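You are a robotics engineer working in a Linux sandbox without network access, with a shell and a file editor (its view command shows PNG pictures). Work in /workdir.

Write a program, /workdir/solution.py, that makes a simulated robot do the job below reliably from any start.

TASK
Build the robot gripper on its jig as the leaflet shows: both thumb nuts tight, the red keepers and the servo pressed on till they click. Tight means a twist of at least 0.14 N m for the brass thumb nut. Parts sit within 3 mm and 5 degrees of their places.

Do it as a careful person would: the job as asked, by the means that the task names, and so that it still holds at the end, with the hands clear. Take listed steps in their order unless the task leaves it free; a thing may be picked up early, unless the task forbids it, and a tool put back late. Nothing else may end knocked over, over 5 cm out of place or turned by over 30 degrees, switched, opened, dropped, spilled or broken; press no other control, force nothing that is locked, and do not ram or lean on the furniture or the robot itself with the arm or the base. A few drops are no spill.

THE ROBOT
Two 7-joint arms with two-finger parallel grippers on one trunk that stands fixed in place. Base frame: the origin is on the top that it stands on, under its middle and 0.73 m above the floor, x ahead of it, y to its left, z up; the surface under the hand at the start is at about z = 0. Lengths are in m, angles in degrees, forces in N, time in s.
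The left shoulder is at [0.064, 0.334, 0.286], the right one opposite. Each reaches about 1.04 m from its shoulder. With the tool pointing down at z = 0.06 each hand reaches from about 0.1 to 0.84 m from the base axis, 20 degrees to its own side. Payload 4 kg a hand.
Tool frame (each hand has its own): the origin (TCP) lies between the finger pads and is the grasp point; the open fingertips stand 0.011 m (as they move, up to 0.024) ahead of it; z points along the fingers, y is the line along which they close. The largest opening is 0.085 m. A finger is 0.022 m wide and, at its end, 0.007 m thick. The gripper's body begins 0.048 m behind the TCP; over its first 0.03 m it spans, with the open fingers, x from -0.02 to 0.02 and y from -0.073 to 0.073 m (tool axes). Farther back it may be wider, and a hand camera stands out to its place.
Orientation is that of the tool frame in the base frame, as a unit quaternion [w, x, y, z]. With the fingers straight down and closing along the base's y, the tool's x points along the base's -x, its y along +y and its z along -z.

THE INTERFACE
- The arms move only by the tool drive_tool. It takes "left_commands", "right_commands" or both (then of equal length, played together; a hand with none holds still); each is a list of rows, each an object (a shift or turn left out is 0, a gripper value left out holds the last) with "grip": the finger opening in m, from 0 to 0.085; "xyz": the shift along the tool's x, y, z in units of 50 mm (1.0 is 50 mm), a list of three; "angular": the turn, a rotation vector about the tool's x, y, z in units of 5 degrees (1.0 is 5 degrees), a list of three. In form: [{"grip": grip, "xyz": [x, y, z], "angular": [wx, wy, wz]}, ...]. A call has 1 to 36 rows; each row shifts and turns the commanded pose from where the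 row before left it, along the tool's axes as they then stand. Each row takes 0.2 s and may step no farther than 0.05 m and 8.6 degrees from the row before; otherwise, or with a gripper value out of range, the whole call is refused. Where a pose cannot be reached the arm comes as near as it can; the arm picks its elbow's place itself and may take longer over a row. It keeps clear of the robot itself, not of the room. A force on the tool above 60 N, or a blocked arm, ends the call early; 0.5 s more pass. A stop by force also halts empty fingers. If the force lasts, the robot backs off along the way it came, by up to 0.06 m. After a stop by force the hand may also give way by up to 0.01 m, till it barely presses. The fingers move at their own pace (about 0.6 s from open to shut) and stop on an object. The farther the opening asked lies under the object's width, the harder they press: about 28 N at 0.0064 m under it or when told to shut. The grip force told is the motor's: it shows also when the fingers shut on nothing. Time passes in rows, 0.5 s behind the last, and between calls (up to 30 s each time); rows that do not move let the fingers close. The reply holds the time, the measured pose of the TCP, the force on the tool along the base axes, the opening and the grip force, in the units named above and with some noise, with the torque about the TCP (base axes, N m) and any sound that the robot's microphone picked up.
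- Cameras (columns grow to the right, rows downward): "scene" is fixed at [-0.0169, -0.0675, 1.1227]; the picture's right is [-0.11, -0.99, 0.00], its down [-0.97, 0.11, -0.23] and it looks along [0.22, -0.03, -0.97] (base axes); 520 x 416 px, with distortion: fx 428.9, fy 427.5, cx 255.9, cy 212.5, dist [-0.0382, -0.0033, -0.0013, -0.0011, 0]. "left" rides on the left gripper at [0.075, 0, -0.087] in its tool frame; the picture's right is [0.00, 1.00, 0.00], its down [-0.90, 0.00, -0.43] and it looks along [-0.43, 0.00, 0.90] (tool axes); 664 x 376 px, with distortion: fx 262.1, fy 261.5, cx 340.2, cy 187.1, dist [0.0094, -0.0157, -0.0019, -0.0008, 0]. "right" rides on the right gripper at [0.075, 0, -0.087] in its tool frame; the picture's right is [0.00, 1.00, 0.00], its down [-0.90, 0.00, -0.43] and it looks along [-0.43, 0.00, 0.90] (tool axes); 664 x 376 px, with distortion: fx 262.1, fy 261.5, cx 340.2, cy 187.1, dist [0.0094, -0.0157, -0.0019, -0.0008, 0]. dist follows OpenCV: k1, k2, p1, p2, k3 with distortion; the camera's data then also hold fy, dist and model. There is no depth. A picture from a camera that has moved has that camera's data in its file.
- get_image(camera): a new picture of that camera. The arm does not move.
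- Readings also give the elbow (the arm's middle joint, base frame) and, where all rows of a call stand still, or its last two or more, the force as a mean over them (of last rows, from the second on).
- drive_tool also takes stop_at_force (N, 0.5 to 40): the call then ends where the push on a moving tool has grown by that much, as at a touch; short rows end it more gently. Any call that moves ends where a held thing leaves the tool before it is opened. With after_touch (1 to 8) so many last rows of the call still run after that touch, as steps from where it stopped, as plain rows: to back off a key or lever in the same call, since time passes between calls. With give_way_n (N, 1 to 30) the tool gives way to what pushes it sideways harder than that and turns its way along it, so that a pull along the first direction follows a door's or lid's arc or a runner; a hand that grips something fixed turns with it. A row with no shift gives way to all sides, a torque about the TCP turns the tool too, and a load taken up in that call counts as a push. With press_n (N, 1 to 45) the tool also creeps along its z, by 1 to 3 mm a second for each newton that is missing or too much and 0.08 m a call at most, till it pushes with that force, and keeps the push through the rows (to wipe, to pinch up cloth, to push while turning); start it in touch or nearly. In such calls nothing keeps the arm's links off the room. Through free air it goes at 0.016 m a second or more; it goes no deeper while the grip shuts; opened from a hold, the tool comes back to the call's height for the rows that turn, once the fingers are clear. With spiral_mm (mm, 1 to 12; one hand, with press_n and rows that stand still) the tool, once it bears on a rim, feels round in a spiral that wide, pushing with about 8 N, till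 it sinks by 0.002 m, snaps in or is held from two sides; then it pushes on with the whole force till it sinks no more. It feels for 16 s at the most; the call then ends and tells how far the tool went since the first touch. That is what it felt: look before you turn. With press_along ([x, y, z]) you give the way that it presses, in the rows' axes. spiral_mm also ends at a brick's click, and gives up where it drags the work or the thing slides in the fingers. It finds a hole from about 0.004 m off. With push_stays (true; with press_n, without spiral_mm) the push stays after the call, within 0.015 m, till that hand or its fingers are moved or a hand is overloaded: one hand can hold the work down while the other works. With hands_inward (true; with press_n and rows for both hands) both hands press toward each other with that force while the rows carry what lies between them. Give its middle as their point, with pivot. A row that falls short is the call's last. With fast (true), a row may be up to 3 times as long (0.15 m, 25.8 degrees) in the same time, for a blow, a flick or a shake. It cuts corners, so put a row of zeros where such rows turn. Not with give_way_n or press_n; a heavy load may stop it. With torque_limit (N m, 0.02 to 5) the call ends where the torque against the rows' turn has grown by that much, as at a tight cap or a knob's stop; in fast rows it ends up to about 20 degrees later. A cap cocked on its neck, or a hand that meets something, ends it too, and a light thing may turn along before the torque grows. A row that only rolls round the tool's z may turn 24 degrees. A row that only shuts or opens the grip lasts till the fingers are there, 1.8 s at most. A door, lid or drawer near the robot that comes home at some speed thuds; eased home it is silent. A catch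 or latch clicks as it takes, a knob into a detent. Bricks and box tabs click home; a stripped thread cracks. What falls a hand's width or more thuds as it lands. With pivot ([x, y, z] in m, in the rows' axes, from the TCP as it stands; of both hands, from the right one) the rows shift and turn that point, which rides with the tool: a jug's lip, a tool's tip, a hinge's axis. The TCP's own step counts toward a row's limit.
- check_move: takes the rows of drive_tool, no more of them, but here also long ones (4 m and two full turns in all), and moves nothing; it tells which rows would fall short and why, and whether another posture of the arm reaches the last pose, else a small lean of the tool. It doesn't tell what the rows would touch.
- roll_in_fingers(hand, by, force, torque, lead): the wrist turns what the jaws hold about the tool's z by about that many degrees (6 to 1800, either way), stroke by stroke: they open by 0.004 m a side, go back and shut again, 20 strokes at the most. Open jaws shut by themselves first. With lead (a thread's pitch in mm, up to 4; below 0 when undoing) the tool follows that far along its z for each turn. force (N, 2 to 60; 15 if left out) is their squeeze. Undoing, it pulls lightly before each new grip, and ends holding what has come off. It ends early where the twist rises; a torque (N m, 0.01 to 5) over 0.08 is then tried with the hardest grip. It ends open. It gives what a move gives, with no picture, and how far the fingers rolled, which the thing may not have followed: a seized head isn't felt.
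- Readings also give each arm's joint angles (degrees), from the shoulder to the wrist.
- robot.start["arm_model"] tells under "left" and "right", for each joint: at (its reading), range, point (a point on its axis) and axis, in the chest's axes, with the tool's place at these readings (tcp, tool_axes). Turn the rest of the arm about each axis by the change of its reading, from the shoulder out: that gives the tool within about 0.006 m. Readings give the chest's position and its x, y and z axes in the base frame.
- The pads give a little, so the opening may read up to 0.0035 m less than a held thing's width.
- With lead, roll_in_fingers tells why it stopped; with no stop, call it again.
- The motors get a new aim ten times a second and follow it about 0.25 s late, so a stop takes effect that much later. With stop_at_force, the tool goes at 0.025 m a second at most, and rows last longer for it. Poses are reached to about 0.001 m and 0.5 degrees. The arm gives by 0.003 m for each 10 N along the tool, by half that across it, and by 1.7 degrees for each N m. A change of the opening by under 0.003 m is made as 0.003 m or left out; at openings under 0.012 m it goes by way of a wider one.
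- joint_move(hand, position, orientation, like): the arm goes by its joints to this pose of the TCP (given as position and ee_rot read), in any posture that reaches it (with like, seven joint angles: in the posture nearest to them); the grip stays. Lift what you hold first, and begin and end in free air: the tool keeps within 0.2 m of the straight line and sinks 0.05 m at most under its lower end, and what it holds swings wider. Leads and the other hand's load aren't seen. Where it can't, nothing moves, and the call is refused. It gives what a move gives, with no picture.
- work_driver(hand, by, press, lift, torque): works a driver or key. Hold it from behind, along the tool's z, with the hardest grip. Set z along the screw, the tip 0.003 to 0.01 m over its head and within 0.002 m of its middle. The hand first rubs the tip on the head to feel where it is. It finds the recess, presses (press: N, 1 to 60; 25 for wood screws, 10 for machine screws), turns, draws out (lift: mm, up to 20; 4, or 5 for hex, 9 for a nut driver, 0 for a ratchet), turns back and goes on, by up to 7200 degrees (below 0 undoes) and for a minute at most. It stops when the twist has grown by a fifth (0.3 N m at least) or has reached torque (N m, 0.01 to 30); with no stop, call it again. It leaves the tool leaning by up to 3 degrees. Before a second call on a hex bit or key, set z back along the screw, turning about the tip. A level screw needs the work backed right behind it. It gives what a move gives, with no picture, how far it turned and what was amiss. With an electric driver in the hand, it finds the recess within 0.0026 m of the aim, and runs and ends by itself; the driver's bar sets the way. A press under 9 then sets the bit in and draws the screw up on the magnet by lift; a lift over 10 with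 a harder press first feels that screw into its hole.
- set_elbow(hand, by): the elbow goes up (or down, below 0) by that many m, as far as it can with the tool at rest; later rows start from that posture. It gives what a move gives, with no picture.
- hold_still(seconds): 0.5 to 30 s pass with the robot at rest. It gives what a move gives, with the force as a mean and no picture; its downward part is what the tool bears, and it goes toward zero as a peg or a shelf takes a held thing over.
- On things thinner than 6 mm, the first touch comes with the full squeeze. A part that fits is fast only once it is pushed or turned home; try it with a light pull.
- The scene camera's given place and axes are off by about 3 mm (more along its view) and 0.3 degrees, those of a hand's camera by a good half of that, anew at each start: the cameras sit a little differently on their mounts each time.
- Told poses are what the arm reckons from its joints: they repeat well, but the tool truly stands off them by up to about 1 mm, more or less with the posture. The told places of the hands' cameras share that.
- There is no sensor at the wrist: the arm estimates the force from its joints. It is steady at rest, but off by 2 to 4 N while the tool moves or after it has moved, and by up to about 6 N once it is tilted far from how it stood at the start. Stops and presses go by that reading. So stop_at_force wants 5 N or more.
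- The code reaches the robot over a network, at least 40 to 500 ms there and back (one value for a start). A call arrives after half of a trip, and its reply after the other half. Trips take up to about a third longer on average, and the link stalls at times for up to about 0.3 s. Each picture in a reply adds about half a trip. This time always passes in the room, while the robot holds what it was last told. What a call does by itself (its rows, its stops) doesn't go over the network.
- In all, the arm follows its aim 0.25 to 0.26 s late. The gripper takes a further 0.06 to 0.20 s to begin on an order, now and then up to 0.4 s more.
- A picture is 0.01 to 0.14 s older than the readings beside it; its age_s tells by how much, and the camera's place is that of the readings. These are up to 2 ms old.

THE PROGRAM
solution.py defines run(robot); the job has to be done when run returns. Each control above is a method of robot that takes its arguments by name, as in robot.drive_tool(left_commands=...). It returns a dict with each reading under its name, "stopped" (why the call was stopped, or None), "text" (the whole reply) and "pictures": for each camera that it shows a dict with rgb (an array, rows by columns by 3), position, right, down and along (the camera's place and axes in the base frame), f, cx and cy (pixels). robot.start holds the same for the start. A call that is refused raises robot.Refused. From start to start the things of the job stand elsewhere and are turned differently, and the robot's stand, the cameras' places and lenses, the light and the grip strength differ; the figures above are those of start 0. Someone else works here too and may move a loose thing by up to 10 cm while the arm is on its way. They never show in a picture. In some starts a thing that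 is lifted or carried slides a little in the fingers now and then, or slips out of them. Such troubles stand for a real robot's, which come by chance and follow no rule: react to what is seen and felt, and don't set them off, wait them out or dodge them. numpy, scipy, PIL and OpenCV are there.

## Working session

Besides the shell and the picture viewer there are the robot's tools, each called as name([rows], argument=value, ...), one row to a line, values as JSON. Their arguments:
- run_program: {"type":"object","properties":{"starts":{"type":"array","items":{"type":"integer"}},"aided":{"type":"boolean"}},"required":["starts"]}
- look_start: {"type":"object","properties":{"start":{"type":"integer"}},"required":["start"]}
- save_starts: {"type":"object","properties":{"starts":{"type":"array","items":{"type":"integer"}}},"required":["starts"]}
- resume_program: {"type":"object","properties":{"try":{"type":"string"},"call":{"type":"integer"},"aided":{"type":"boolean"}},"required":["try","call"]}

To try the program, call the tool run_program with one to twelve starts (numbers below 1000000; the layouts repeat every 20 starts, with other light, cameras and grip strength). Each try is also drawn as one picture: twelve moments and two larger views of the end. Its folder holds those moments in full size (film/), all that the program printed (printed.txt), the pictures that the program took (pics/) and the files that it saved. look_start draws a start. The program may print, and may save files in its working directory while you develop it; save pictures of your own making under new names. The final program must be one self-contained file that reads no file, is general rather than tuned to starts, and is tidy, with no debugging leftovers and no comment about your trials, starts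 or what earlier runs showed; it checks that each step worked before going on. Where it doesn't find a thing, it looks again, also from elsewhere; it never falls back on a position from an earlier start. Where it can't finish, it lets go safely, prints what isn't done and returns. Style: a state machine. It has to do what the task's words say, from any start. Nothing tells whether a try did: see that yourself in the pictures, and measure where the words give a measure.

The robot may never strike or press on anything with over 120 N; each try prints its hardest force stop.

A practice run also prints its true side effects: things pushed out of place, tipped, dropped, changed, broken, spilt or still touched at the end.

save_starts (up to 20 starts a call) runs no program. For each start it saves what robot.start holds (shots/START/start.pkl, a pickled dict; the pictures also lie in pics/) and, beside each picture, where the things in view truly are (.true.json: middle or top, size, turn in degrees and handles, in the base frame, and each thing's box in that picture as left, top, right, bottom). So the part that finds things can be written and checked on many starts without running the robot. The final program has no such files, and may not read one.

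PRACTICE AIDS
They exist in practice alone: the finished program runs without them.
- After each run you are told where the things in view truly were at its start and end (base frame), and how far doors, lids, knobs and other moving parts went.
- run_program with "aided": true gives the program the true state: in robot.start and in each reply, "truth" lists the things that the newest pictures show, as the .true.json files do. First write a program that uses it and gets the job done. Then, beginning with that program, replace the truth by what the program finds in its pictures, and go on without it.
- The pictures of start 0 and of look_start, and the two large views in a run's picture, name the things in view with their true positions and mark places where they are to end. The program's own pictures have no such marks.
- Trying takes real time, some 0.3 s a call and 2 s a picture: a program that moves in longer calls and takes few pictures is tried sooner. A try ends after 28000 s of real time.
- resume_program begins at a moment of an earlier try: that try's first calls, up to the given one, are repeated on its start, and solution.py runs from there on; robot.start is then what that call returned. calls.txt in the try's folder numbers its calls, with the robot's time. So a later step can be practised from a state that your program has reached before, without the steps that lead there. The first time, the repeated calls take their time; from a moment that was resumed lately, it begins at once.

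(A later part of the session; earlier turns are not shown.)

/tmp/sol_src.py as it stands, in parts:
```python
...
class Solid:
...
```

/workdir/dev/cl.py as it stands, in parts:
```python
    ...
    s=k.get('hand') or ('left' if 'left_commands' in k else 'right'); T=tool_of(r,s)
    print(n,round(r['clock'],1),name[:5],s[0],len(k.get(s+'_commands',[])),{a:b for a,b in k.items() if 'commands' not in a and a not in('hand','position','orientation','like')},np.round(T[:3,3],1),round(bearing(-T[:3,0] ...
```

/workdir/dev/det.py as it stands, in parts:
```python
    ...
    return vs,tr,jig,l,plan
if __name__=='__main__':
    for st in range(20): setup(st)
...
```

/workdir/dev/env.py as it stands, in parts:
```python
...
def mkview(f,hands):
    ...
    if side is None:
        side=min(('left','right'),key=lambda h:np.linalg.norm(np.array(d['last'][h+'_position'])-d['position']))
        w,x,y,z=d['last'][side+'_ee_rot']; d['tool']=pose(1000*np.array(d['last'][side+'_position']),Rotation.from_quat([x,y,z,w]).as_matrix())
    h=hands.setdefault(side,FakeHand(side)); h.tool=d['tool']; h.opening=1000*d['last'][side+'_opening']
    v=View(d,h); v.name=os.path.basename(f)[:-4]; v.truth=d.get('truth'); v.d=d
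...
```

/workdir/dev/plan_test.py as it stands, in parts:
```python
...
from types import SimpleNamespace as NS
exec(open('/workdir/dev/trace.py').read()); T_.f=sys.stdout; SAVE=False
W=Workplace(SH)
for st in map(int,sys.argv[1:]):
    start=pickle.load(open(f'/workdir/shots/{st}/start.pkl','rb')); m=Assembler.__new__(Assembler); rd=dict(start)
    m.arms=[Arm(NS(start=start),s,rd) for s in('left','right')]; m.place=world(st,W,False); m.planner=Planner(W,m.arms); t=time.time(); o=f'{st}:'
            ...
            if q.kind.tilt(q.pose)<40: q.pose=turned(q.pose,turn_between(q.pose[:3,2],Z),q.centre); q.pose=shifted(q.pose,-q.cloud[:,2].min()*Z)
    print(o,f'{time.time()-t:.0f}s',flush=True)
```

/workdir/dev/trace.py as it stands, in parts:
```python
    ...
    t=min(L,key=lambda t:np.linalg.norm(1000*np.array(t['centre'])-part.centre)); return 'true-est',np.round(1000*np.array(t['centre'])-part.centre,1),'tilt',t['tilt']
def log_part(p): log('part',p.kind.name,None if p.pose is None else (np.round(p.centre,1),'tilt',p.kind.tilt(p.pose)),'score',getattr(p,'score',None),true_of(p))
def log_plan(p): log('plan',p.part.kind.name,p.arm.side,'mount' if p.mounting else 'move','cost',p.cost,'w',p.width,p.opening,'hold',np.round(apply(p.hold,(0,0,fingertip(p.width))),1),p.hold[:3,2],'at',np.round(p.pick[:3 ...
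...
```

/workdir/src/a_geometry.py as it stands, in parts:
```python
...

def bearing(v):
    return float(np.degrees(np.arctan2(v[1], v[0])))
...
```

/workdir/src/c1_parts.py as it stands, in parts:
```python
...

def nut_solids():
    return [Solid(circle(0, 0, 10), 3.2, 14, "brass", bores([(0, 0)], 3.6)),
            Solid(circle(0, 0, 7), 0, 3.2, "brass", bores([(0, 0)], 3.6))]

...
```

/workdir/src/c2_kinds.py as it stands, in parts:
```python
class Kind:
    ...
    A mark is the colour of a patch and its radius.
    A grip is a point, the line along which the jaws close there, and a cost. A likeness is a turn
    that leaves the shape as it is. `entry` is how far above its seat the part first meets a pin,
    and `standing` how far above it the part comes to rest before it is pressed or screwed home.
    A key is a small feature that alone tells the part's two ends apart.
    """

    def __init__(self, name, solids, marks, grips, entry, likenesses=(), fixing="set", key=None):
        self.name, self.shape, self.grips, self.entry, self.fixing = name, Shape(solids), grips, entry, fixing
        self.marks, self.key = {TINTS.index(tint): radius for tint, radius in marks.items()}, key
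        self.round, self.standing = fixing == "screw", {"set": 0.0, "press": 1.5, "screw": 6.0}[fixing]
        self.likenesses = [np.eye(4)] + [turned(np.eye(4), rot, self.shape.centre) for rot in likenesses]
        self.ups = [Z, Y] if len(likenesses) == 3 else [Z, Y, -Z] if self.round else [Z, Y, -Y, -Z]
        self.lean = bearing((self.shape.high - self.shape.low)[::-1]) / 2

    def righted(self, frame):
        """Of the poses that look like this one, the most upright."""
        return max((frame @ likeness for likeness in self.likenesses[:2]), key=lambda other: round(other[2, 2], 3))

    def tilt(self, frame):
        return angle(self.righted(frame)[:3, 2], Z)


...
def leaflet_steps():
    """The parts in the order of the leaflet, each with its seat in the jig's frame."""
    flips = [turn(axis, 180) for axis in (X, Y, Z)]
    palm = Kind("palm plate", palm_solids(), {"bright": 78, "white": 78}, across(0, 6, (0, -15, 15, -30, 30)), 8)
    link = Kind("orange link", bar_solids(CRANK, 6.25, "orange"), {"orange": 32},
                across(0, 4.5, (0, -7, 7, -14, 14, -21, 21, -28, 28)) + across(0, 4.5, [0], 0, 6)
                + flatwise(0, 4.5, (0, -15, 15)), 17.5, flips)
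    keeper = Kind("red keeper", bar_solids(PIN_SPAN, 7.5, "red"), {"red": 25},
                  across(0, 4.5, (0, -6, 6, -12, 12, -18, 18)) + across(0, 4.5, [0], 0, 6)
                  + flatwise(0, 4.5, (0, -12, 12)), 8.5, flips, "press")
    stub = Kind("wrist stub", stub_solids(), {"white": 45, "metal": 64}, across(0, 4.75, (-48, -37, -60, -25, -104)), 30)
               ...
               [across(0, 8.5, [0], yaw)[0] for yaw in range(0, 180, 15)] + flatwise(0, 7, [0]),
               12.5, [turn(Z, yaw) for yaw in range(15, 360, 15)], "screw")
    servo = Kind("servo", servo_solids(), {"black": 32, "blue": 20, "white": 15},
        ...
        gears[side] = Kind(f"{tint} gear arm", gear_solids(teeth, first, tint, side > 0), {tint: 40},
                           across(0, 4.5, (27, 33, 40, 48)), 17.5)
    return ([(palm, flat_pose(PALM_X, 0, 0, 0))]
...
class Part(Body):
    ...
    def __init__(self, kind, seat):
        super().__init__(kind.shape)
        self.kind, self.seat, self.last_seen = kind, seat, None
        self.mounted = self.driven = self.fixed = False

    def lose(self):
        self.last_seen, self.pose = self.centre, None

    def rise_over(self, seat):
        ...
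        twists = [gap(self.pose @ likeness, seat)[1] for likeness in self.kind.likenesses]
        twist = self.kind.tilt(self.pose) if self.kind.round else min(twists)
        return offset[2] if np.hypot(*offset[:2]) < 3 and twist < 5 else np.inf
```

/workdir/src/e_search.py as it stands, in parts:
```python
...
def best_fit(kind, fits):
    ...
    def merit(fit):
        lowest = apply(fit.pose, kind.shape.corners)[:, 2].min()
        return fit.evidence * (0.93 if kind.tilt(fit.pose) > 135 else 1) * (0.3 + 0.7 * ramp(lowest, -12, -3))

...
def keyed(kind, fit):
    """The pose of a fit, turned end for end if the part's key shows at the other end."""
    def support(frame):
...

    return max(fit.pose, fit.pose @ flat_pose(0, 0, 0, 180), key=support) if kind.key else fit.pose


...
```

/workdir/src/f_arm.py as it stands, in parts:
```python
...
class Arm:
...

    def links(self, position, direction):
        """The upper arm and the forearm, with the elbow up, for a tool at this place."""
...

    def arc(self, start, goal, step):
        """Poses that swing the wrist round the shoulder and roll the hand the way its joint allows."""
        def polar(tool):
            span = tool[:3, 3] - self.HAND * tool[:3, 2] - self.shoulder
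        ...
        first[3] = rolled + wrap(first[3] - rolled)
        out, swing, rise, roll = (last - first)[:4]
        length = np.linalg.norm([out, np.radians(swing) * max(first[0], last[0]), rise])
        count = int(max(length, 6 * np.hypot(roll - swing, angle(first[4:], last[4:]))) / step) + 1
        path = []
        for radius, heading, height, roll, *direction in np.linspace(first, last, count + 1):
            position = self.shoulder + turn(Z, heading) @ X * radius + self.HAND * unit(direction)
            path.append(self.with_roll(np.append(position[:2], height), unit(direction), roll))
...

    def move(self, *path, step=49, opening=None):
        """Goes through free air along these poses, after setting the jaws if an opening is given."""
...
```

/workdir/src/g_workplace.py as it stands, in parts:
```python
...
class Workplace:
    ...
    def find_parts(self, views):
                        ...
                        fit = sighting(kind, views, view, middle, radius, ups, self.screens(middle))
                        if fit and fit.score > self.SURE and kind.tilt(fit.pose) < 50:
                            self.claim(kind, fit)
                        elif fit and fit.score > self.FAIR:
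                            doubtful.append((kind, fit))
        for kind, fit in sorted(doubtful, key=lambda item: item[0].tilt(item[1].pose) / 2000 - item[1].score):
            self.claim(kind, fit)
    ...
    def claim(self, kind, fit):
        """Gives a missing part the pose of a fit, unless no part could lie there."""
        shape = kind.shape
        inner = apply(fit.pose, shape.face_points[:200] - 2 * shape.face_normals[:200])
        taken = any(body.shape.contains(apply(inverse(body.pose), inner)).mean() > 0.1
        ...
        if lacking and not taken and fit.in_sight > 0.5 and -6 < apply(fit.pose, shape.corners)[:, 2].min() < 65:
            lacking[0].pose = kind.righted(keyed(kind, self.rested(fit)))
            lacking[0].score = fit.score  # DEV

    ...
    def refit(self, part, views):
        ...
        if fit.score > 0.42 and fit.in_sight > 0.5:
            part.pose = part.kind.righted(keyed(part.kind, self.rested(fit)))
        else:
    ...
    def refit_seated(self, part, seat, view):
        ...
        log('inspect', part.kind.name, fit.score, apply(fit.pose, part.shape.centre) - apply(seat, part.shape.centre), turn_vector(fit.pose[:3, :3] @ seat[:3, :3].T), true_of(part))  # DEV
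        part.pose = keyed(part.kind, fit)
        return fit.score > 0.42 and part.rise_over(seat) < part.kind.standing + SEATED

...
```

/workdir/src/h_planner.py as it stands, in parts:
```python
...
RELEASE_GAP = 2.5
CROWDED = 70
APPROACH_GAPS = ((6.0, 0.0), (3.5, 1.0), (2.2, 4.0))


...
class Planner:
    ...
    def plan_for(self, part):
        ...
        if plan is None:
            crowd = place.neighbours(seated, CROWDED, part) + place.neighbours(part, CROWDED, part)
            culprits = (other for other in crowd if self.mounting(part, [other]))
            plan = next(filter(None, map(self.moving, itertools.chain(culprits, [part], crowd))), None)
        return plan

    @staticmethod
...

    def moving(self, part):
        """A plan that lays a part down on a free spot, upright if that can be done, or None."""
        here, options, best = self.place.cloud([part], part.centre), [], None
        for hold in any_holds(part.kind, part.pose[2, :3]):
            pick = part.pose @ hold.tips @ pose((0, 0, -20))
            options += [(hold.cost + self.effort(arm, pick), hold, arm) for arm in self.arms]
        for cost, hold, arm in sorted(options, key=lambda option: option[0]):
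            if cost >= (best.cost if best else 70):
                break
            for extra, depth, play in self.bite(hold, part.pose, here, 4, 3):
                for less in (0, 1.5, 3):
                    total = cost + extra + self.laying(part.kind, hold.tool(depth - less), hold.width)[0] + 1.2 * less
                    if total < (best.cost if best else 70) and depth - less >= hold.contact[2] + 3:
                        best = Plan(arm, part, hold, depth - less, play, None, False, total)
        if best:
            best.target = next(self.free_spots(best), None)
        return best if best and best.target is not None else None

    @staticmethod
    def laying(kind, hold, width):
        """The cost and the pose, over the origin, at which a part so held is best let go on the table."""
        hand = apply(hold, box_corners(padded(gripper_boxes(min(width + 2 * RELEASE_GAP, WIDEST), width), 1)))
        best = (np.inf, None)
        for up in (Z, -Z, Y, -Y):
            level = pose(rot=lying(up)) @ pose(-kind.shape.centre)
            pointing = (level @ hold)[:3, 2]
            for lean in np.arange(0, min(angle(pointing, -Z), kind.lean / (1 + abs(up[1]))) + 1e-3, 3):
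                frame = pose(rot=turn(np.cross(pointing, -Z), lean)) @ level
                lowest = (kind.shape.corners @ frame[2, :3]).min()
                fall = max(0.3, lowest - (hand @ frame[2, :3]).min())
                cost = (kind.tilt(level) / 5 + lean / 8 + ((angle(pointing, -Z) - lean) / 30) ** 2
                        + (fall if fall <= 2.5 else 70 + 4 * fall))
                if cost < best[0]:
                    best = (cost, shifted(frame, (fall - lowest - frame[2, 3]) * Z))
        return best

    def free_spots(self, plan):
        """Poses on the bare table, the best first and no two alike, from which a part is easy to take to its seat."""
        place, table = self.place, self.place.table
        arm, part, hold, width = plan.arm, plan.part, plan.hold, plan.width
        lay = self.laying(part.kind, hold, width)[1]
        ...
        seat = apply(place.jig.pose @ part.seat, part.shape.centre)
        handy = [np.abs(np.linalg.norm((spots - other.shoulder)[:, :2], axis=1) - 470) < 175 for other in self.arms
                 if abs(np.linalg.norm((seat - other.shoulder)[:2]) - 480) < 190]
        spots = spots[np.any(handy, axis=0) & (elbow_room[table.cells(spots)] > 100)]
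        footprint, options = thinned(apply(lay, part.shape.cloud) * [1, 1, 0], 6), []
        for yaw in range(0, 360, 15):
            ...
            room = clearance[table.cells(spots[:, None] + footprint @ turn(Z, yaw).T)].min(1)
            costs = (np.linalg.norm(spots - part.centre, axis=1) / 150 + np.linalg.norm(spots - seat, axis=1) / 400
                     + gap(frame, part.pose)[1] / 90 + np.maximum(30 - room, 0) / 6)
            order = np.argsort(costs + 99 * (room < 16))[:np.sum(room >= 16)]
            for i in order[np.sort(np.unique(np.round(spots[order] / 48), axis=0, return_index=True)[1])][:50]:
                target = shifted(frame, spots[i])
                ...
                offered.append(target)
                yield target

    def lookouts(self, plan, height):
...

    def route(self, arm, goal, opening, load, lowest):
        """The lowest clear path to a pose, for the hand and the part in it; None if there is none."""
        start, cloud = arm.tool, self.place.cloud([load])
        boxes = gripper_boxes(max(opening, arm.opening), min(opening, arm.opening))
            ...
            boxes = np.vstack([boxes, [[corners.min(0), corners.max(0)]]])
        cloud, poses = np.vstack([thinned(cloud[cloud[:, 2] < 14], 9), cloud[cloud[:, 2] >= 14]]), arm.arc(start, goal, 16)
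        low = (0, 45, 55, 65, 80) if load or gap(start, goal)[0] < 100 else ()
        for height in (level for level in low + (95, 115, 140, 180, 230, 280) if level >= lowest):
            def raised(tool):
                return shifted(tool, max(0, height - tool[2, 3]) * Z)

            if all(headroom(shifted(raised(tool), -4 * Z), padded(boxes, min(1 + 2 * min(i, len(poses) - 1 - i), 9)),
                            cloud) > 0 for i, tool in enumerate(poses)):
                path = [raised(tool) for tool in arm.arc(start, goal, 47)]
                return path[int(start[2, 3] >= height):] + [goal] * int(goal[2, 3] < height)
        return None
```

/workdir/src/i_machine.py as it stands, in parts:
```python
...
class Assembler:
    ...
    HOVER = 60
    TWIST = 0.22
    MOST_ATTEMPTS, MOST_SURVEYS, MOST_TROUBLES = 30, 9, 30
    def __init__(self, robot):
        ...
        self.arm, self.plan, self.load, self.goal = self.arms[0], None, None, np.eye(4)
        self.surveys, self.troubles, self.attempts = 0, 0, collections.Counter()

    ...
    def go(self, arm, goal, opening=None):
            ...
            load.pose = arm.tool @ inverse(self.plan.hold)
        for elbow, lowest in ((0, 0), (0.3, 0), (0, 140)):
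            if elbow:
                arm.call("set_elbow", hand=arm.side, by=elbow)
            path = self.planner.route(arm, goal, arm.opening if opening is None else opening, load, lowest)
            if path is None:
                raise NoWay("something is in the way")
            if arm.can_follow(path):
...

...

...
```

```bash
cd /workdir; for s in 2 5 7 19; do echo == $s; grep -B3 -A1 "TROUBLE" runs/017_start$s/log.txt | grep -v "STATE\|^--" | cut -c1-200 | head -24; done; grep -c "CANNOT" runs/017*/log.txt | tr '\n' ' '; echo; for f in runs/01[67]*/log.txt; do echo -n "$(grep -c 'STATE press' $f)/$(grep -c snap $f) "; done; grep -h -o "'heard': [^}]*" runs/01[67]*/log.txt | sort | uniq -c
```

```text
== 2
171 311s   near 0.83 far 0.83 (0.20 1.10)
171 311s held 0.83 d [-1.58 -0.25 -0.57] rot [-0.82  1.99 -0.54] open 60.40
174 316s TROUBLE there is no place to look from
176 320s plan orange link right mount cost 10.33 w 12.50 16.90 hold [14.   0.   4.4] [ 0.  0. -1.] at [ 621. -404.   30.] roll 29 to [361. -62.  49.] 77
176 320s TROUBLE there is no place to look from
177 322s plan orange link right mount cost 10.54 w 12.50 16.90 hold [14.   0.   4.4] [ 0.  0. -1.] at [ 621. -404.   30.] roll -151 to [361. -62.  49.] -103
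177 322s TROUBLE there is no place to look from
178 324s plan orange link right mount cost 12.06 w 12.50 16.90 hold [28.  -0.   4.1] [ 0.  0. -1.] at [ 635. -404.   30.] roll -153 to [372. -70.  49.] -105
178 324s TROUBLE there is no place to look from
179 326s plan orange link right move cost 6.07 w 12.50 19.50 hold [0.  0.  5.1] [-0.02 -0.   -1.  ] at [ 608. -403.   31.] roll 29 to [ 597. -412.   30.] -8
179 326s TROUBLE there is no place to look from
180 337s plan orange link right move cost 6.25 w 12.50 19.50 hold [0.  0.  5.1] [-0.02 -0.   -1.  ] at [ 608. -403.   31.] roll -151 to [ 608. -412.   30.] 128
180 337s TROUBLE there is no place to look from
== 5
205 330s plan orange link right mount cost 1.64 w 12.50 24.50 hold [0.  0.  1.2] [ 0.  0. -1.] at [ 607. -321.   26.] roll 1 to [348.  -5.  46.] 84
205 330s TROUBLE there is no place to look from
392 617s held 0.43 d [-0.32  0.98 -0.23] rot [0.15 0.11 0.49] open 27.90
395 621s   ! drive_tool {'stopped': 'stopped in row 9 (right hand): the held thing left the tool; the commanded pose is now the measured one', 'heard': 'thud', 'stopped in row 9 (right hand)': 'the he
395 621s TROUBLE stopped in row 9 (right hand): the held thing left the tool; the commanded pose is now the measured one
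== 7
243 443s   near 0.88 far 0.89 (0.19 0.44)
243 443s held 0.88 d [1.02 0.1  0.62] rot [-0.47  1.08 -0.43] open 60.50
246 447s TROUBLE there is no place to look from
== 19
281 534s   near 0.46 far 0.47 (1.23 1.12)
281 534s held 0.46 d [ 0.32  0.95 -0.37] rot [-0.11  0.03 -0.35] open 12.70
282 536s TROUBLE something is in the way
runs/017_start10/log.txt:0 runs/017_start16/log.txt:0 runs/017_start18/log.txt:0 runs/017_start19/log.txt:0 runs/017_start2/log.txt:0 runs/017_start3/log.txt:0 runs/017_start4/log.txt:0 runs/017_start5/log.txt:0 runs/017_start6/log.txt:0 runs/017_start7/log.txt:0 runs/017_start9/log.txt:0 
3/3 3/3 0/0 3/3 0/0 24/2 0/0 0/0 0/0 0/0 0/0 0/0 0/0 3/3 3/3 3/3 3/3 28/1 3/3 3/3 2/2 3/3 3/3      38 'heard': 'snap'
      1 'heard': 'thud', 'stopped in row 8 (left hand)': 'the held thing left the tool; the commanded pose is now the measured one'
      1 'heard': 'thud', 'stopped in row 9 (right hand)': 'the held thing left the tool; the commanded pose is now the measured one'
```

```bash
cd /workdir; cp -r src /tmp/src_017; cp solution.py /tmp/sol_017.py; cd dev; python3 - <<'E'
from ed import ed
ed('a_geometry.py','''def bearing(v):''','''def tilt(frame):
    return angle(frame[:3, 2], Z)


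def bearing(v):''')
ed('c2_kinds.py',
'''    A grip is a point, the line along which the jaws close there, and a cost. A likeness is a turn
    that leaves the shape as it is. `entry` is how far above its seat the part first meets a pin,
    and `standing` how far above it the part comes to rest before it is pressed or screwed home.
    A key is a small feature that alone tells the part's two ends apart.
    """

    def __init__(self, name, solids, marks, grips, entry, likenesses=(), fixing="set", key=None):
''','''    A grip is a point, the line along which the jaws close there, and a cost.
    `entry` is how far above its seat the part first meets a pin, and `standing` how far above it
    the part comes to rest before it is pressed or screwed home. It fits its seat in so many `ways`.
    The `reversal` is the turn that is easily overlooked in a picture. A key is a small feature
    that gives it away; on a `plain` part nothing does, since its top and underside look alike.
    """

    def __init__(self, name, solids, marks, grips, entry, ways=1, fixing="set", key=None):
''',
'''        self.likenesses = [np.eye(4)] + [turned(np.eye(4), rot, self.shape.centre) for rot in likenesses]
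        self.ups = [Z, Y] if len(likenesses) == 3 else [Z, Y, -Z] if self.round else [Z, Y, -Y, -Z]
''','''        self.likenesses, self.plain = [flat_pose(0, 0, 0, 360 * i / ways) for i in range(ways)], ways == 2
        self.reversal = turned(np.eye(4), turn(Z if ways == 1 else X, 180), (solids[0].z0 + solids[0].z1) / 2 * Z)
        self.ups = [Z, Y] if self.plain else [Z, Y, -Z] if self.round else [Z, Y, -Y, -Z]
''',
'''    def righted(self, frame):
        """Of the poses that look like this one, the most upright."""
        return max((frame @ likeness for likeness in self.likenesses[:2]), key=lambda other: round(other[2, 2], 3))

    def tilt(self, frame):
        return angle(self.righted(frame)[:3, 2], Z)
''','''    def facing(self, frame, direction=Z):
        """Of the poses that look just like this one, the one whose top comes nearest to a direction."""
        return frame @ self.reversal if self.plain and frame[:3, 2] @ direction < 0 else frame
''',
'''    flips = [turn(axis, 180) for axis in (X, Y, Z)]
''','',
'17.5, flips)','17.5, 2)','8.5, flips, "press")','8.5, 2, "press")',
'''12.5, [turn(Z, yaw) for yaw in range(15, 360, 15)], "screw")''','''12.5, 24, "screw", Shape(nut_solids()[-1:], spacing=0.7))''',
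'''across(0, 4.5, (27, 33, 40, 48)), 17.5)''','''across(0, 4.5, (27, 33, 40, 48)) + across(0, 4.5, [19], 0, 8) + flatwise(0, 4.5, (0, 27)), 17.5)''',
'''        self.kind, self.seat, self.last_seen = kind, seat, None
        self.mounted = self.driven = self.fixed = False

    def lose(self):
        self.last_seen, self.pose = self.centre, None
''','''        self.kind, self.seat, self.former = kind, seat, None
        self.mounted = self.driven = self.fixed = self.just_lost = False

    def lose(self):
        self.former, self.pose, self.just_lost = self.pose, None, True

    def found_at(self, frame):
        """Takes on a measured pose. Where that leaves open which face is the top, it has toppled the way it went."""
        former = self.former if self.pose is None else self.pose
        top, way = former[:3, 2], apply(frame, self.shape.centre) - apply(former, self.shape.centre)
        self.pose = self.kind.facing(frame, top + 0.5 * np.cross(unit(np.cross(Z, way)), top))
        self.just_lost = False
''',
'''self.kind.tilt(self.pose) if''','''tilt(self.pose) if''')
ed('c1_parts.py','''def nut_solids():
''','''def nut_solids():
    """The nut, with its collar last."""
''')
ed('e_search.py','''0.93 if kind.tilt(fit.pose) > 135''','''0.93 if tilt(kind.facing(fit.pose)) > 135''',
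'''    """The pose of a fit, turned end for end if the part's key shows at the other end."""''','''    """The fit, reversed if the part's key speaks for that."""''',
'''    return max(fit.pose, fit.pose @ flat_pose(0, 0, 0, 180), key=support) if kind.key else fit.pose
''','''    if kind.key:
        fit.pose = max(fit.pose, fit.pose @ kind.reversal, key=support)
    return fit
''')
ed('g_workplace.py','''kind.tilt(fit.pose) < 50''','''tilt(kind.facing(fit.pose)) < 50''',
'''                            doubtful.append((kind, fit))
        for kind, fit in sorted(doubtful, key=lambda item: item[0].tilt(item[1].pose) / 2000 - item[1].score):''',
'''                            doubtful.append((tilt(kind.facing(fit.pose)) / 2000 - fit.score, kind, fit))
        for _, kind, fit in sorted(doubtful, key=lambda item: item[0]):''',
'''        """Gives a missing part the pose of a fit, unless no part could lie there."""
        shape = kind.shape
''','''        """Gives a missing part the pose of a fit, unless no part could lie there. A new one comes from its rest."""
        shape, rests = kind.shape, self.rests.cloud
''',
'''            lacking[0].pose = kind.righted(keyed(kind, self.rested(fit)))
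''','''            if lacking[0].former is None:
                lacking[0].former = pose(rests[np.linalg.norm(rests - inner.mean(0), axis=1).argmin()])
            lacking[0].found_at(self.rested(keyed(kind, fit)).pose)
''',
'''            part.pose = part.kind.righted(keyed(part.kind, self.rested(fit)))''','''            part.found_at(self.rested(keyed(part.kind, fit)).pose)''',
'''        part.pose = keyed(part.kind, fit)
''','''        part.pose = keyed(part.kind, fit).pose
''')
ed('f_arm.py',
'''    def arc(self, start, goal, step):
        """Poses that swing the wrist round the shoulder and roll the hand the way its joint allows."""
''','''    def arc(self, start, goal, step, tucks):
        """Poses that swing the wrist round the shoulder and roll the hand the way its joint allows.

        `tucks` tells for either end whether to go by way of an upright hand at a middling reach.
        """
''',
'''        out, swing, rise, roll = (last - first)[:4]
        length = np.linalg.norm([out, np.radians(swing) * max(first[0], last[0]), rise])
        count = int(max(length, 6 * np.hypot(roll - swing, angle(first[4:], last[4:]))) / step) + 1
        path = []
        for radius, heading, height, roll, *direction in np.linspace(first, last, count + 1):
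''','''        tucked = [np.array([np.clip(end[0], 300, 380), *end[1:4], *-Z]) for end in itertools.compress((first, last), tucks)]
        stations, path = [first], []
        for a, b in zip([first] + tucked, tucked + [last]):
            out, swing, rise, roll = (b - a)[:4]
            length = np.linalg.norm([out, np.radians(swing) * max(a[0], b[0]), rise])
            count = int(max(length, 6 * np.hypot(roll - swing, angle(a[4:], b[4:]))) / step) + 1
            stations += list(np.linspace(a, b, count + 1)[1:])
        for radius, heading, height, roll, *direction in stations:
''')
ed('h_planner.py',
'''            crowd = place.neighbours(seated, CROWDED, part) + place.neighbours(part, CROWDED, part)
            culprits = (other for other in crowd if self.mounting(part, [other]))
            plan = next(filter(None, map(self.moving, itertools.chain(culprits, [part], crowd))), None)
''','''            crowd = place.neighbours(seated, CROWDED, part) + place.neighbours(part, CROWDED, part)
            culprits = (other for other in crowd if self.mounting(part, [other]))
            others = itertools.chain(culprits, [part], crowd, place.neighbours(seated, 2 * CROWDED, part))
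            plan = next(filter(None, map(self.moving, others)), None)
''',
'''kind.lean / (1 + abs(up[1]))) + 1e-3''','''min(45 - kind.lean, 12) if up[1] else kind.lean) + 1e-3''',
'''kind.tilt(level) / 5''','''tilt(level) / 5''',
'''        handy = [np.abs(np.linalg.norm((spots - other.shoulder)[:, :2], axis=1) - 470) < 175 for other in self.arms
                 if abs(np.linalg.norm((seat - other.shoulder)[:2]) - 480) < 190]
        spots = spots[np.any(handy, axis=0) & (elbow_room[table.cells(spots)] > 100)]
''','''        spots = spots[arm.handy(spots, 260) & (elbow_room[table.cells(spots)] > 100)]
        handy = np.any([other.handy(spots, 175) & other.handy(seat, 190) for other in self.arms], axis=0)
        shared = np.all([other.handy(spots, 175) for other in self.arms], axis=0) & (wanted is not part)
        drawbacks = (np.linalg.norm(spots - part.centre, axis=1) / 150 + np.linalg.norm(spots - seat, axis=1) / 400
                     + 15 * ~handy + 1.5 * shared + np.maximum(170 - elbow_room[table.cells(spots)], 0) / 30)
''',
'''            costs = (np.linalg.norm(spots - part.centre, axis=1) / 150 + np.linalg.norm(spots - seat, axis=1) / 400
                     + gap(frame, part.pose)[1] / 90 + np.maximum(30 - room, 0) / 6)
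''','''            costs = drawbacks + gap(frame, part.pose)[1] / 90 + np.maximum(30 - room, 0) / 6
''',
'''return_index=True)[1])][:50]:''','''return_index=True)[1])][:80]:''',
'''    def route(self, arm, goal, opening, load, lowest):
        """The lowest clear path to a pose, for the hand and the part in it; None if there is none."""
''','''    def routes(self, arm, goal, opening, load):
        """Clear paths to a pose for the hand and the part in it, the lowest and most direct first, no two alike."""
''',
'''        cloud, poses = np.vstack([thinned(cloud[cloud[:, 2] < 14], 9), cloud[cloud[:, 2] >= 14]]), arm.arc(start, goal, 16)
        low = (0, 45, 55, 65, 80) if load or gap(start, goal)[0] < 100 else ()
        for height in (level for level in low + (95, 115, 140, 180, 230, 280) if level >= lowest):
            def raised(tool):
                return shifted(tool, max(0, height - tool[2, 3]) * Z)

            if all(headroom(shifted(raised(tool), -4 * Z), padded(boxes, min(1 + 2 * min(i, len(poses) - 1 - i), 9)),
                            cloud) > 0 for i, tool in enumerate(poses)):
                path = [raised(tool) for tool in arm.arc(start, goal, 47)]
                return path[int(start[2, 3] >= height):] + [goal] * int(goal[2, 3] < height)
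        return None
''','''        cloud = np.vstack([thinned(cloud[cloud[:, 2] < 14], 9), cloud[cloud[:, 2] >= 14]])
        low = (0, 45, 55, 65, 80) if load or gap(start, goal)[0] < 100 else ()
        lowest = dict.fromkeys(itertools.product((False, True), repeat=2), 0)
        arc = functools.lru_cache(functools.partial(arm.arc, start, goal))
        options = itertools.product(low + (95, 115, 140, 180, 230, 280), lowest)
        for height, tucks in sorted(options, key=lambda option: option[0] + 100 * sum(option[1])):
            poses = [shifted(tool, (max(0, height - tool[2, 3]) - 4) * Z) for tool in arc(16, tucks)]
            margins = [min(1 + 2 * min(i, len(poses) - 1 - i), 9) for i in range(len(poses))]
            if height >= lowest[tucks] and all(headroom(tool, padded(boxes, margin), cloud) > 0
                                               for tool, margin in zip(poses, margins)):
                path = [shifted(tool, max(0, height - tool[2, 3]) * Z) for tool in arc(47, tucks)]
                yield path[int(start[2, 3] >= height):] + [goal] * int(goal[2, 3] < height)
                lowest[tucks] = max(height + 60, 140)
''')
ed('f_arm.py','''    def links(self, position, direction):''','''    def handy(self, points, within):
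        """Whether points lie so near the middle of the arm's reach."""
        return np.abs(np.linalg.norm((points - self.shoulder)[..., :2], axis=-1) - 475) < within

    def links(self, position, direction):''')
ed('i_machine.py',
'''        for elbow, lowest in ((0, 0), (0.3, 0), (0, 140)):
            if elbow:
                arm.call("set_elbow", hand=arm.side, by=elbow)
            path = self.planner.route(arm, goal, arm.opening if opening is None else opening, load, lowest)
            if path is None:
                raise NoWay("something is in the way")
            if arm.can_follow(path):
                return arm.move(*path, step=25 if load else 49, opening=opening)
            log('CANNOT FOLLOW')  # DEV
        raise NoWay("the arm does not reach there")
''','''        routes = self.planner.routes(arm, goal, arm.opening if opening is None else opening, load)
        for i, path in enumerate(itertools.islice(routes, 4)):
            if arm.can_follow(path) or (i == 0 and arm.raise_elbow() and arm.can_follow(path)):
                return arm.move(*path, step=25 if load else 49, opening=opening)
            log('CANNOT FOLLOW')  # DEV
        raise NoWay("the arm finds no way there")
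''',
'''plan.part.kind.righted(plan.arm.tool @ inverse(plan.hold)), None''','''plan.arm.tool @ inverse(plan.hold), None''',
'''        if any(lost.last_seen is not None for lost in self.place.missing()):''','''        if any(other.just_lost for other in self.place.parts):''',
'''        part = next(lost for lost in self.place.missing() if lost.last_seen is not None)
        point, part.last_seen = part.last_seen, None
        views = self.views_from(self.planner.vantages(point))
''','''        part = next(part for part in self.place.parts if part.just_lost)
        part.just_lost = False
        views = self.views_from(self.planner.vantages(apply(part.former, part.shape.centre)))
''')
ed('f_arm.py','''    def move(self, *path''','''    def raise_elbow(self):
        """Tells whether the elbow has gone anywhere."""
        before = self.read("elbow")
        self.call("set_elbow", hand=self.side, by=0.3)
        return np.linalg.norm(self.read("elbow") - before) > 0.01

    def move(self, *path''')
ed('/workdir/dev/trace.py','p.kind.tilt(p.pose)','tilt(p.pose)')
E
grep -n "\.tilt(\|righted\|last_seen" ../src/*.py; python3 - <<'E'
from sim import *
R,m=machine('017_start6',525); W=m.place
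a=m.arms[0]; t=time.time()
for p in itertools.islice(m.planner.routes(a,a.parking(),85,None),3): print(len(p),max(q[2,3] for q in p),max(a.strain(q) for q in p),time.time()-t)
R,m=machine('017_start19',282,W); print('\n'.join(l[:200] for l in R.lines if 270<int(l.split()[0])<290))
E
```

```text
models 1.1619882583618164
27 260.0 0.0 0.2523229122161865
28 260.0 0.0 0.379925012588501
28 260.0 0.0 0.5146582126617432
271 518s   jig 0.55 [ 0.9  -0.07  0.7 ] [0.08 0.11 0.24]
271 518s inspect blue gear arm 0.48 [-0.02  0.05  0.02] [-0.04  0.23 -0.21] (true-est [-0.7  3.2 -0.2] tilt 0)
271 518s STATE choose 07:22 273
271 518s STATE approach
271 518s plan yellow gear arm right mount cost 7.44 w 13.01 25.01 hold [26.7 -0.   6.2] [ 0.17 -0.   -0.98] at [ 576. -254.   30.] roll -8 to [304.  75.  50.] 112
277 527s part yellow gear arm ([ 572.1 -257.6    8. ] tilt 0.00) score 0.51 (true-est [-1.1  1.6 -0. ] tilt 0)
277 527s STATE grasp
277 527s plan yellow gear arm right mount cost 6.16 w 13.01 25.01 hold [26.7 -0.   6.2] [ 0.17 -0.   -0.98] at [ 575. -255.   30.] roll -9 to [304.  75.  50.] 112
280 534s closed 12.70 13.01 (0.64 0.09) 34.6
281 534s   near 0.46 far 0.47 (1.23 1.12)
281 534s held 0.46 d [ 0.32  0.95 -0.37] rot [-0.11  0.03 -0.35] open 12.70
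282 536s STATE carry
282 536s TROUBLE something is in the way
282 536s STATE recover
284 541s STATE put_aside
286 543s STATE lay_down
287 543s   near 0.47 far 0.47 (0.25 0.43)
287 543s held 0.47 d [-0.15  0.72  0.06] rot [-0.01 -0.23 -0.01] open 12.70
```

```bash
cd /workdir/dev; python3 - <<'E'
from ed import ed
ed('i_machine.py','''        arm.move(shifted(home, 30 * Z), step=20)
        return self.choose
''','''        arm.move(shifted(home, 30 * Z), step=20)
        return self.choose if part.fixed else self.reject

    def reject(self):
        """A part that sits on its pins but does not go home is the wrong way round, and has to come off again."""
        part = self.place.next_part()
        part.pose, part.mounted = part.pose @ part.kind.reversal, False
        return self.choose
''','''        for _ in range(8):
            if stops == 2''','''        for twist in self.TWISTS:
            if stops == 2''','torque=self.TWIST,','torque=twist,','TWIST = 0.22','TWISTS = (0.22,) * 5 + (0.19,) * 2 + (0.165,) * 2','spiral_mm=3','spiral_mm=4')
E
cat > fake.py <<'E'
"""Kinematic stand-in for the robot and the vision: tests plans, routes and loops. usage: python3 - PDROP seeds... < fake.py"""
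from det import *
import env, traceback
from types import SimpleNamespace as NS
LOG=[]
def lg(*a): LOG.append(' '.join(map(str,a)))
def lp(p): lg('plan',p.part.kind.name,p.arm.side,'mount' if p.mounting else 'move','cost %.1f'%p.cost,np.round(p.part.centre),'t%.0f>%.0f'%(tilt(p.part.pose),tilt(p.target)),np.round(p.hold[:3,2],2),'to',np.round(apply(p.target,p.part.shape.centre)))
env.__dict__.update(log=lg,log_plan=lp,log_part=lambda p:0,log_held=lambda *a:0,checkpoint=lambda m:0,aim_error=lambda m:m.goal,nut_truth=lambda *a:0,true_of=lambda p:0)
class G: pass
def lower(i,T):
    "lowers part i onto what is under it; returns pose and the share of its sole that is supported"
    W=G.W; s=W.parts[i].shape; pts=apply(T,s.cloud)
    others=np.vstack([b.cloud for b in (W.jig,W.trays,W.rests,W.leaflet,W.trunk,W.wall)]+[apply(t,p.shape.cloud) for j,(p,t) in enumerate(zip(W.parts,G.true)) if j!=i])
    others=others[np.linalg.norm(others[:,:2]-pts.mean(0)[:2],axis=1)<s.radius+10]; floor=np.zeros(len(pts))
    if len(others): floor=np.array([others[k,2].max(initial=0) for k in cKDTree(others[:,:2]).query_ball_point(pts[:,:2],2.6)])
    if W.leaflet.shape.solids[0].contains(apply(inverse(W.leaflet.pose),pts*[1,1,0]+Z)).any(): floor[:]=200
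    d=(floor-pts[:,2]).max(); touch=pts[floor-pts[:,2]>d-1.5]
    ok=len(touch)>2 and cv2.pointPolygonTest(cv2.convexHull(np.float32(touch[:,:2])),apply(T,s.centre)[:2],True)>-1
    return shifted(T,d*Z),ok or floor.max()-floor.min()<1,floor.max()
def level(i,T):
    c=apply(T,G.W.parts[i].shape.centre); up=max((Z,-Z,Y,-Y),key=lambda u:T[2,:3]@u+.1*abs(u[2]))
    if G.W.parts[i].kind.round and abs(T[2,2])<.7: up=unit(T[2,:3]*[1,1,0])
    return turned(T,turn_between(T[:3,:3]@up,Z),c)
def drop(i):
    p=G.W.parts[i]; r=G.rng; small=p.shape.radius<60
    for k in range(60):
        up=[Z,Y,-Y,-Z][r.choice(4,p=[1,0,0,0] if not small else [.7,0,0,.3] if 'gear' in p.kind.name else [.5,.25,.25,0] if p.shape.high[2]>20 else [.35,.15,.15,.35])]
        T=flat_pose(*(apply(G.true[i],p.shape.centre)[:2]+r.normal(0,(60 if p.kind.round and up[1] else 15)+k,2)),100,r.uniform(0,360))@pose(rot=lying(up))@pose(-p.shape.centre)
        T,ok,f=lower(i,T)
        if ok and f<45: break
    G.true[i]=T; lg('DROP',p.kind.name,np.round(apply(T,p.shape.centre)),'jig',np.round(apply(inverse(G.W.jig.pose)@T,p.shape.centre)),round(tilt(T))); G.drops+=1
class FArm(Arm):
    held=None
    def set(s,T=None,o=None):
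        rd=s.readings
        if T is not None:
            rd[s.side+'_position']=T[:3,3]/1000; rd[s.side+'_ee_rot']=np.roll(Rotation.from_matrix(T[:3,:3]).as_quat(),1)
            q=s.sign*rd[s.side+'_joint angles'][6]; rd[s.side+'_joint angles']=[0]*6+[s.sign*(q+wrap(s.roll(T)-q))]
            if s.held: G.true[s.held[0]]=T@s.held[1]
        if o is not None: rd[s.side+'_opening']=o/1000; rd[s.side+'_gripper_force']=30*bool(s.held)
    def grip(s,o):
        if o==0 and not s.held and G.m.plan and G.state=='grasp':
            i=G.W.parts.index(G.m.plan.part); s.held=(i,inverse(s.tool)@G.true[i]); o=G.m.plan.width; G.grasps+=1
        elif s.held:
            i=s.held[0]; s.held=None
            if G.state!='insert': G.true[i]=lower(i,level(i,G.true[i]))[0]
        s.set(o=o)
    def move(s,*path,step=49,opening=None):
        if opening is not None: s.grip(opening)
        if s.held and step==25 and G.rng.random()<G.pdrop:
            s.set(path[G.rng.integers(len(path))]); i=s.held[0]; s.held=None; s.set(o=0); drop(i); raise Interrupted('left the tool')
        for T in path: s.set(T)
    def feel(s,goal,force,step=5):
        short=3+G.m.plan.part.kind.standing if G.state=='insert' else 0
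        s.set(shifted(goal,short*Z)); return short
    def push(s,force,rows,**k):
        i=G.W.parts.index(G.W.next_part()); s.clicked=G.true[i][2,2]>0
    def drive(s,rows,**k): pass
    def can_follow(s,path):
        for T in path:
            u,f=s.links(T[:3,3],T[:3,2]); r=np.linalg.norm(u+f); w=apply(T,(0,0,-s.HAND))[:2]
            if not 240<r<730 or angle(f,T[:3,2])>120 or np.hypot(*w)<120: return False
        return True
    def raise_elbow(s): return False
    def look(s): return NS(tool=s.tool)
    def call(s,name,**k):
        i=G.W.parts.index(G.W.next_part()); G.true[i]=G.W.jig.pose@G.W.parts[i].seat; return dict(stopped='torque')
def seen(p):
    T=G.true[G.W.parts.index(p)]; T=shifted(T,G.rng.normal(0,.3,3)*[1,1,0]); return T@p.kind.reversal if p.kind.plain and G.rng.random()<.5 else T
class FPlace(Workplace):
    def find_parts(s,views):
        for p in s.missing(): p.found_at(seen(p))
    def refresh(s,views,but=()): pass
    def refit(s,p,views): p.found_at(seen(p))
    def refit_seated(s,p,seat,view): p.pose=shifted(seat,(0 if p.driven else p.kind.standing)*Z); return True
    def jig_in(s,view): return s.jig.pose
class FM(Assembler):
    def sees_load(s,view):
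        s.plan.part.pose=s.plan.arm.tool@inverse(s.plan.hold); return True
def lg(*a):
    if a[0]=='STATE': G.state=a[1]
    LOG.append(' '.join(map(str,a)))
env.log=lg; env.print=lambda *a:lg('PRINT',*a)
def episode(seed,pdrop):
    st=seed%20; LOG.clear(); G.rng=np.random.default_rng(seed); G.pdrop=pdrop; G.drops=G.grasps=0; W=world(st,G.W,False)
    for p in W.parts: p.driven=p.just_lost=False; p.pose=p.kind.facing(p.pose)
    G.true=[p.pose for p in W.parts]
    start=pickle.load(open(f'/workdir/shots/{st}/start.pkl','rb')); m=G.m=FM.__new__(FM); rd=dict(start)
    env.Arm,env.Workplace=FArm,lambda s:W
    Assembler.__init__(m,NS(start=start,Refused=KeyError)); t=time.time()
    try: m.run()
    except Exception: lg(traceback.format_exc()); print(traceback.format_exc())
    open(f'/tmp/fake{seed}.txt','w').write('\n'.join(LOG)); pickle.dump(([(p.pose,p.mounted,p.fixed) for p in W.parts],G.true),open(f'/tmp/fake{seed}.pkl','wb'))
    c=lambda w:sum(w in l for l in LOG)
    print(seed,'OK ' if W.next_part() is None else 'FAIL '+W.next_part().kind.name,'grasps',G.grasps,'drops',G.drops,'troubles',m.troubles-G.drops,'noplan',c('NO PLAN'),'nofollow',c('CANNOT'),'reject',c('STATE reject'),f'{time.time()-t:.0f}s',flush=True)
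G.W=FPlace(SH)
if __name__=='__main__':
    for seed in map(int,sys.argv[2:]): episode(seed,float(sys.argv[1]))
E
(timeout 560 python3 - 0 0 1 2 3 4 5 6 7 8 9 < fake.py > /tmp/o0 2>&1 & timeout 560 python3 - 0 10 11 12 13 14 15 16 17 18 19 < fake.py > /tmp/o1 2>&1; wait; cat /tmp/o0 /tmp/o1)
```

```text
models 1.1596887111663818
0 OK  grasps 20 drops 0 troubles 1 noplan 0 nofollow 0 reject 0 77s
1 OK  grasps 22 drops 0 troubles 0 noplan 0 nofollow 0 reject 0 101s
2 OK  grasps 16 drops 0 troubles 0 noplan 0 nofollow 0 reject 0 60s
3 OK  grasps 19 drops 0 troubles 0 noplan 0 nofollow 0 reject 0 40s
4 OK  grasps 20 drops 0 troubles 0 noplan 0 nofollow 0 reject 0 68s
models 1.2431633472442627
10 OK  grasps 24 drops 0 troubles 0 noplan 0 nofollow 0 reject 0 131s
11 OK  grasps 17 drops 0 troubles 0 noplan 0 nofollow 0 reject 0 29s
12 OK  grasps 17 drops 0 troubles 0 noplan 0 nofollow 0 reject 0 36s
13 OK  grasps 18 drops 0 troubles 0 noplan 0 nofollow 0 reject 0 59s
14 OK  grasps 17 drops 0 troubles 0 noplan 0 nofollow 0 reject 0 33s
15 OK  grasps 17 drops 0 troubles 0 noplan 0 nofollow 0 reject 0 39s
16 OK  grasps 16 drops 0 troubles 0 noplan 0 nofollow 0 reject 0 36s
17 OK  grasps 19 drops 0 troubles 0 noplan 0 nofollow 0 reject 0 63s
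18 OK  grasps 16 drops 0 troubles 0 noplan 0 nofollow 0 reject 0 70s
19 OK  grasps 17 drops 0 troubles 0 noplan 0 nofollow 0 reject 0 44s
```

```bash
cd /workdir/dev; (timeout 200 python3 - <<'E' > /tmp/o0 2>&1 &
from fake import *
import signal
def h(*a): raise TimeoutError
signal.signal(signal.SIGALRM,h); signal.alarm(170)
episode(5,0)
E
python3 - <<'E' 2>&1 | cut -c1-150 | head -48
from fake import *
import cProfile,pstats
cProfile.runctx('episode(2,0)',globals(),locals(),'/tmp/prof'); pstats.Stats('/tmp/prof').sort_stats('cumtime').print_stats(38)
E
wait); sleep 90; grep -v "^STATE\|^closed\|^short\|room" /tmp/fake5.txt | uniq | tail -30 | cut -c1-170; grep -B8 TROUBLE /tmp/fake0.txt | cut -c1-170
```

```text
models 0.7733669281005859
2 OK  grasps 16 drops 0 troubles 0 noplan 0 nofollow 0 reject 0 60s
Thu Dec 24 08:23:00 2026    /tmp/prof

         41500947 function calls (41399645 primitive calls) in 59.521 seconds

   Ordered by: cumulative time
   List reduced from 369 to 38 due to restriction <38>

   ncalls  tottime  percall  cumtime  percall filename:lineno(function)
        1    0.000    0.000   59.521   59.521 {built-in method builtins.exec}
        1    0.000    0.000   59.521   59.521 <string>:1(<module>)
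        1    0.000    0.000   59.521   59.521 /workdir/dev/fake.py:84(episode)
        1    0.001    0.001   59.517   59.517 /tmp/sol_src.py:1734(run)
       32    0.004    0.000   52.694    1.647 /tmp/sol_src.py:1526(plan_for)
  108/100    0.004    0.000   46.167    0.462 {built-in method builtins.next}
        4    0.133    0.033   45.887   11.472 /tmp/sol_src.py:1584(moving)
       19    0.000    0.000   28.395    1.494 /tmp/sol_src.py:1813(choose)
       16    0.001    0.000   26.419    1.651 /tmp/sol_src.py:1843(approach)
     4272    2.562    0.001   26.164    0.006 /tmp/sol_src.py:1602(laying)
    17856    0.098    0.000   12.197    0.001 /tmp/sol_src.py:1519(effort)
  1086491    3.592    0.000   10.990    0.000 /tmp/sol_src.py:23(unit)
   312892    1.755    0.000   10.102    0.000 /tmp/sol_src.py:46(angle)
    66095    0.604    0.000    8.626    0.000 /tmp/sol_src.py:1145(roll)
    33682    0.451    0.000    8.485    0.000 /tmp/sol_src.py:1509(burden)
    33784    0.406    0.000    7.896    0.000 /tmp/sol_src.py:1154(strain)
    20213    4.075    0.000    7.392    0.000 /tmp/sol_src.py:350(headroom)
     8345    0.170    0.000    6.805    0.001 /tmp/sol_src.py:1460(room)
       40    0.065    0.002    6.707    0.168 /tmp/sol_src.py:1562(mounting)
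       87    0.002    0.000    5.210    0.060 /tmp/sol_src.py:1755(go)
       78    0.005    0.000    5.179    0.066 /tmp/sol_src.py:1748(travel)
   104512    1.361    0.000    4.964    0.000 /tmp/sol_src.py:1137(links)
      174    0.123    0.001    4.897    0.028 /tmp/sol_src.py:1690(routes)
     4167    0.023    0.000    4.730    0.001 /tmp/sol_src.py:1540(bite)
   174168    0.628    0.000    4.463    0.000 /tmp/sol_src.py:28(turn)
   124070    0.107    0.000    4.376    0.000 /tmp/sol_src.py:50(tilt)
       12    0.214    0.018    3.538    0.295 /tmp/sol_src.py:1620(free_spots)
  1803186    3.437    0.000    3.437    0.000 {method 'reduce' of 'numpy.ufunc' objects}
       35    0.001    0.000    3.294    0.094 /tmp/sol_src.py:1766(views_from)
   110523    2.654    0.000    2.717    0.000 /tmp/sol_src.py:78(apply)
   336521    0.895    0.000    2.441    0.000 /tmp/sol_src.py:62(pose)
    12764    0.129    0.000    2.377    0.000 /tmp/sol_src.py:90(gap)
plan orange link right move cost 24.5 [ 428. -472.    6.] t90>90 [-0.  1. -0.] to [ 428. -472.    7.]
plan orange link right move cost 24.5 [ 428. -473.    6.] t90>90 [-0.  1. -0.] to [ 428. -472.    7.]
plan orange link right move cost 24.5 [ 428. -471.    6.] t90>90 [-0.  1. -0.] to [ 428. -472.    7.]
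plan orange link right move cost 24.5 [ 429. -472.    6.] t90>90 [-0.  1. -0.] to [ 428. -472.    7.]
plan orange link right move cost 24.5 [ 428. -471.    6.] t90>90 [-0.  1.  0.] to [ 428. -472.    7.]
plan orange link right move cost 24.5 [ 427. -472.    6.] t90>90 [-0.  1.  0.] to [ 428. -472.    7.]
plan orange link right move cost 24.5 [ 428. -472.    6.] t90>90 [-0.  1. -0.] to [ 428. -472.    7.]
Traceback (most recent call last):
  File "/workdir/dev/fake.py", line 91, in episode
    try: m.run()
         ~~~~~^^
  File "/tmp/sol_src.py", line 1739, in run
    state = state()
  File "/tmp/sol_src.py", line 1854, in approach
    self.plan = self.planner.plan_for(wanted) if measured and wanted.pose is not None else None
                ~~~~~~~~~~~~~~~~~~~~~^^^^^^^^
  File "/tmp/sol_src.py", line 1537, in plan_for
    plan = next(filter(None, map(self.moving, others)), None)
  File "/tmp/sol_src.py", line 1593, in moving
    for extra, depth, play in self.bite(hold, part.pose, here, 4, 3):
                              ~~~~~~~~~^^^^^^^^^^^^^^^^^^^^^^^^^^^^^
  File "/tmp/sol_src.py", line 1544, in bite
  File "<stdin>", line 3, in h
TimeoutError
plan orange link right move cost 28.0 [ 250. -398.   11.] t74>90 [-0.    0.97  0.24] to [ 200. -148.    7.]
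closed 60.5 60.5 (0.0, 4.872698893241664e-15) 30.0
STATE put_aside
STATE lay_down
STATE choose
STATE approach
plan orange link left move cost 26.2 [ 200. -148.    6.] t90>15 [ 0.    0.5  -0.87] to [ 200. -148.    6.]
PRINT Trouble in state 'approach': there is no place to look from
TROUBLE there is no place to look from
```

```bash
cd /workdir/dev; python3 - <<'E'
from ed import ed
s=open('/workdir/src/h_planner.py').read()
a=s.index('    def moving(self, part):'); b=s.index('    def free_spots(self, plan):')
s=s[:a]+'''    def moving(self, part):
        """A plan that lays a part down on a free spot, nearer to upright if that can be done, or None."""
        options = sorted(((hold.cost + self.laying(part.kind, hold.tool(hold.contact[2] + 3), hold.width)[0], hold)
                          for hold in any_holds(part.kind, part.pose[2, :3])), key=lambda option: option[0])
        plans = list(filter(None, (self.taking(arm, part, options) for arm in self.arms)))
        for plan in plans:
            cost, plan.target = next(self.free_spots(plan), (np.inf, None))
            plan.cost += cost
        return min((plan for plan in plans if plan.cost < np.inf), key=lambda plan: plan.cost, default=None)

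    def taking(self, arm, part, options):
        """The best plan of one arm among these holds, which come in the order of their least possible costs."""
        here, best, limit = self.place.cloud([part], part.centre), None, TOO_DEAR
        for least, hold in options:
            effort = self.effort(arm, part.pose @ hold.tool()) if least < limit else np.inf
            for extra, depth, play in self.bite(hold, part.pose, here, 4, 3) if least + effort < limit else ():
                for less in (0, 1.5, 3):
                    cost = (hold.cost + effort + extra + 1.2 * less
                            + self.laying(part.kind, hold.tool(depth - less), hold.width)[0])
                    if cost < limit and depth - less >= hold.contact[2] + 3:
                        best, limit = Plan(arm, part, hold, depth - less, play, None, False, cost), cost
        return best

    @staticmethod
    def laying(kind, hold, width):
        """The cost and the pose, over the origin, at which a part so held is best let go on the table."""
        boxes = padded(gripper_boxes(min(width + 2 * RELEASE_GAP, WIDEST), min(width, WIDEST)), 1)
        hand, back, options = apply(hold, box_corners(boxes)).reshape(-1, 3), -hold[:3, 2], []
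        for up in (Z * np.copysign(1, back[2]), Y * np.copysign(1, back[1])):
            slant = angle(up, back)
            leans = np.arange(0, min(slant, min(45 - kind.lean, 12) if up[1] else kind.lean) + 1e-3, 3)
            tops = (np.outer(np.cos(np.radians(leans)), up)
                    + np.outer(np.sin(np.radians(leans)), unit(back - up * (up @ back))))
            lowest = (kind.shape.corners @ tops.T).min(0)
            falls = np.maximum(0.3, lowest - (hand @ tops.T).min(0))
            costs = (angle(up, Z) / 3 + leans / 8 + ((slant - leans) / 30) ** 2
                     + np.where(falls <= 2.5, falls, TOO_DEAR + 4 * falls))
            options += zip(costs, tops, falls - lowest)
        cost, top, height = min(options, key=lambda option: option[0])
        return cost, pose(np.append(-lying(top)[:2] @ kind.shape.centre, height), lying(top))

'''+s[b:]
open('/workdir/src/h_planner.py','w').write(s)
ed('h_planner.py','CROWDED = 70\n','CROWDED = 70\nTOO_DEAR = 100\n',
'"""Poses on the bare table, the best first and no two alike, from which a part is easy to take to its seat."""','"""Poses for a part on the bare table with their costs, the handiest first and no two alike."""',
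'                yield target\n','                yield cost, target\n',
'''        footprint, options = thinned''','''        if tilt(lay) > tilt(part.haunts[-1]) - 45:
            drawbacks += sum(np.maximum(100 - np.linalg.norm(spots - apply(haunt, part.shape.centre), axis=1), 0) / 15
                             for haunt in part.haunts)
        footprint, options = thinned''')
E
grep -n "haunt" ../src/*.py
```

```text
../src/h_planner.py:217:        if tilt(lay) > tilt(part.haunts[-1]) - 45:
../src/h_planner.py:218:            drawbacks += sum(np.maximum(100 - np.linalg.norm(spots - apply(haunt, part.shape.centre), axis=1), 0) / 15
../src/h_planner.py:219:                             for haunt in part.haunts)
```

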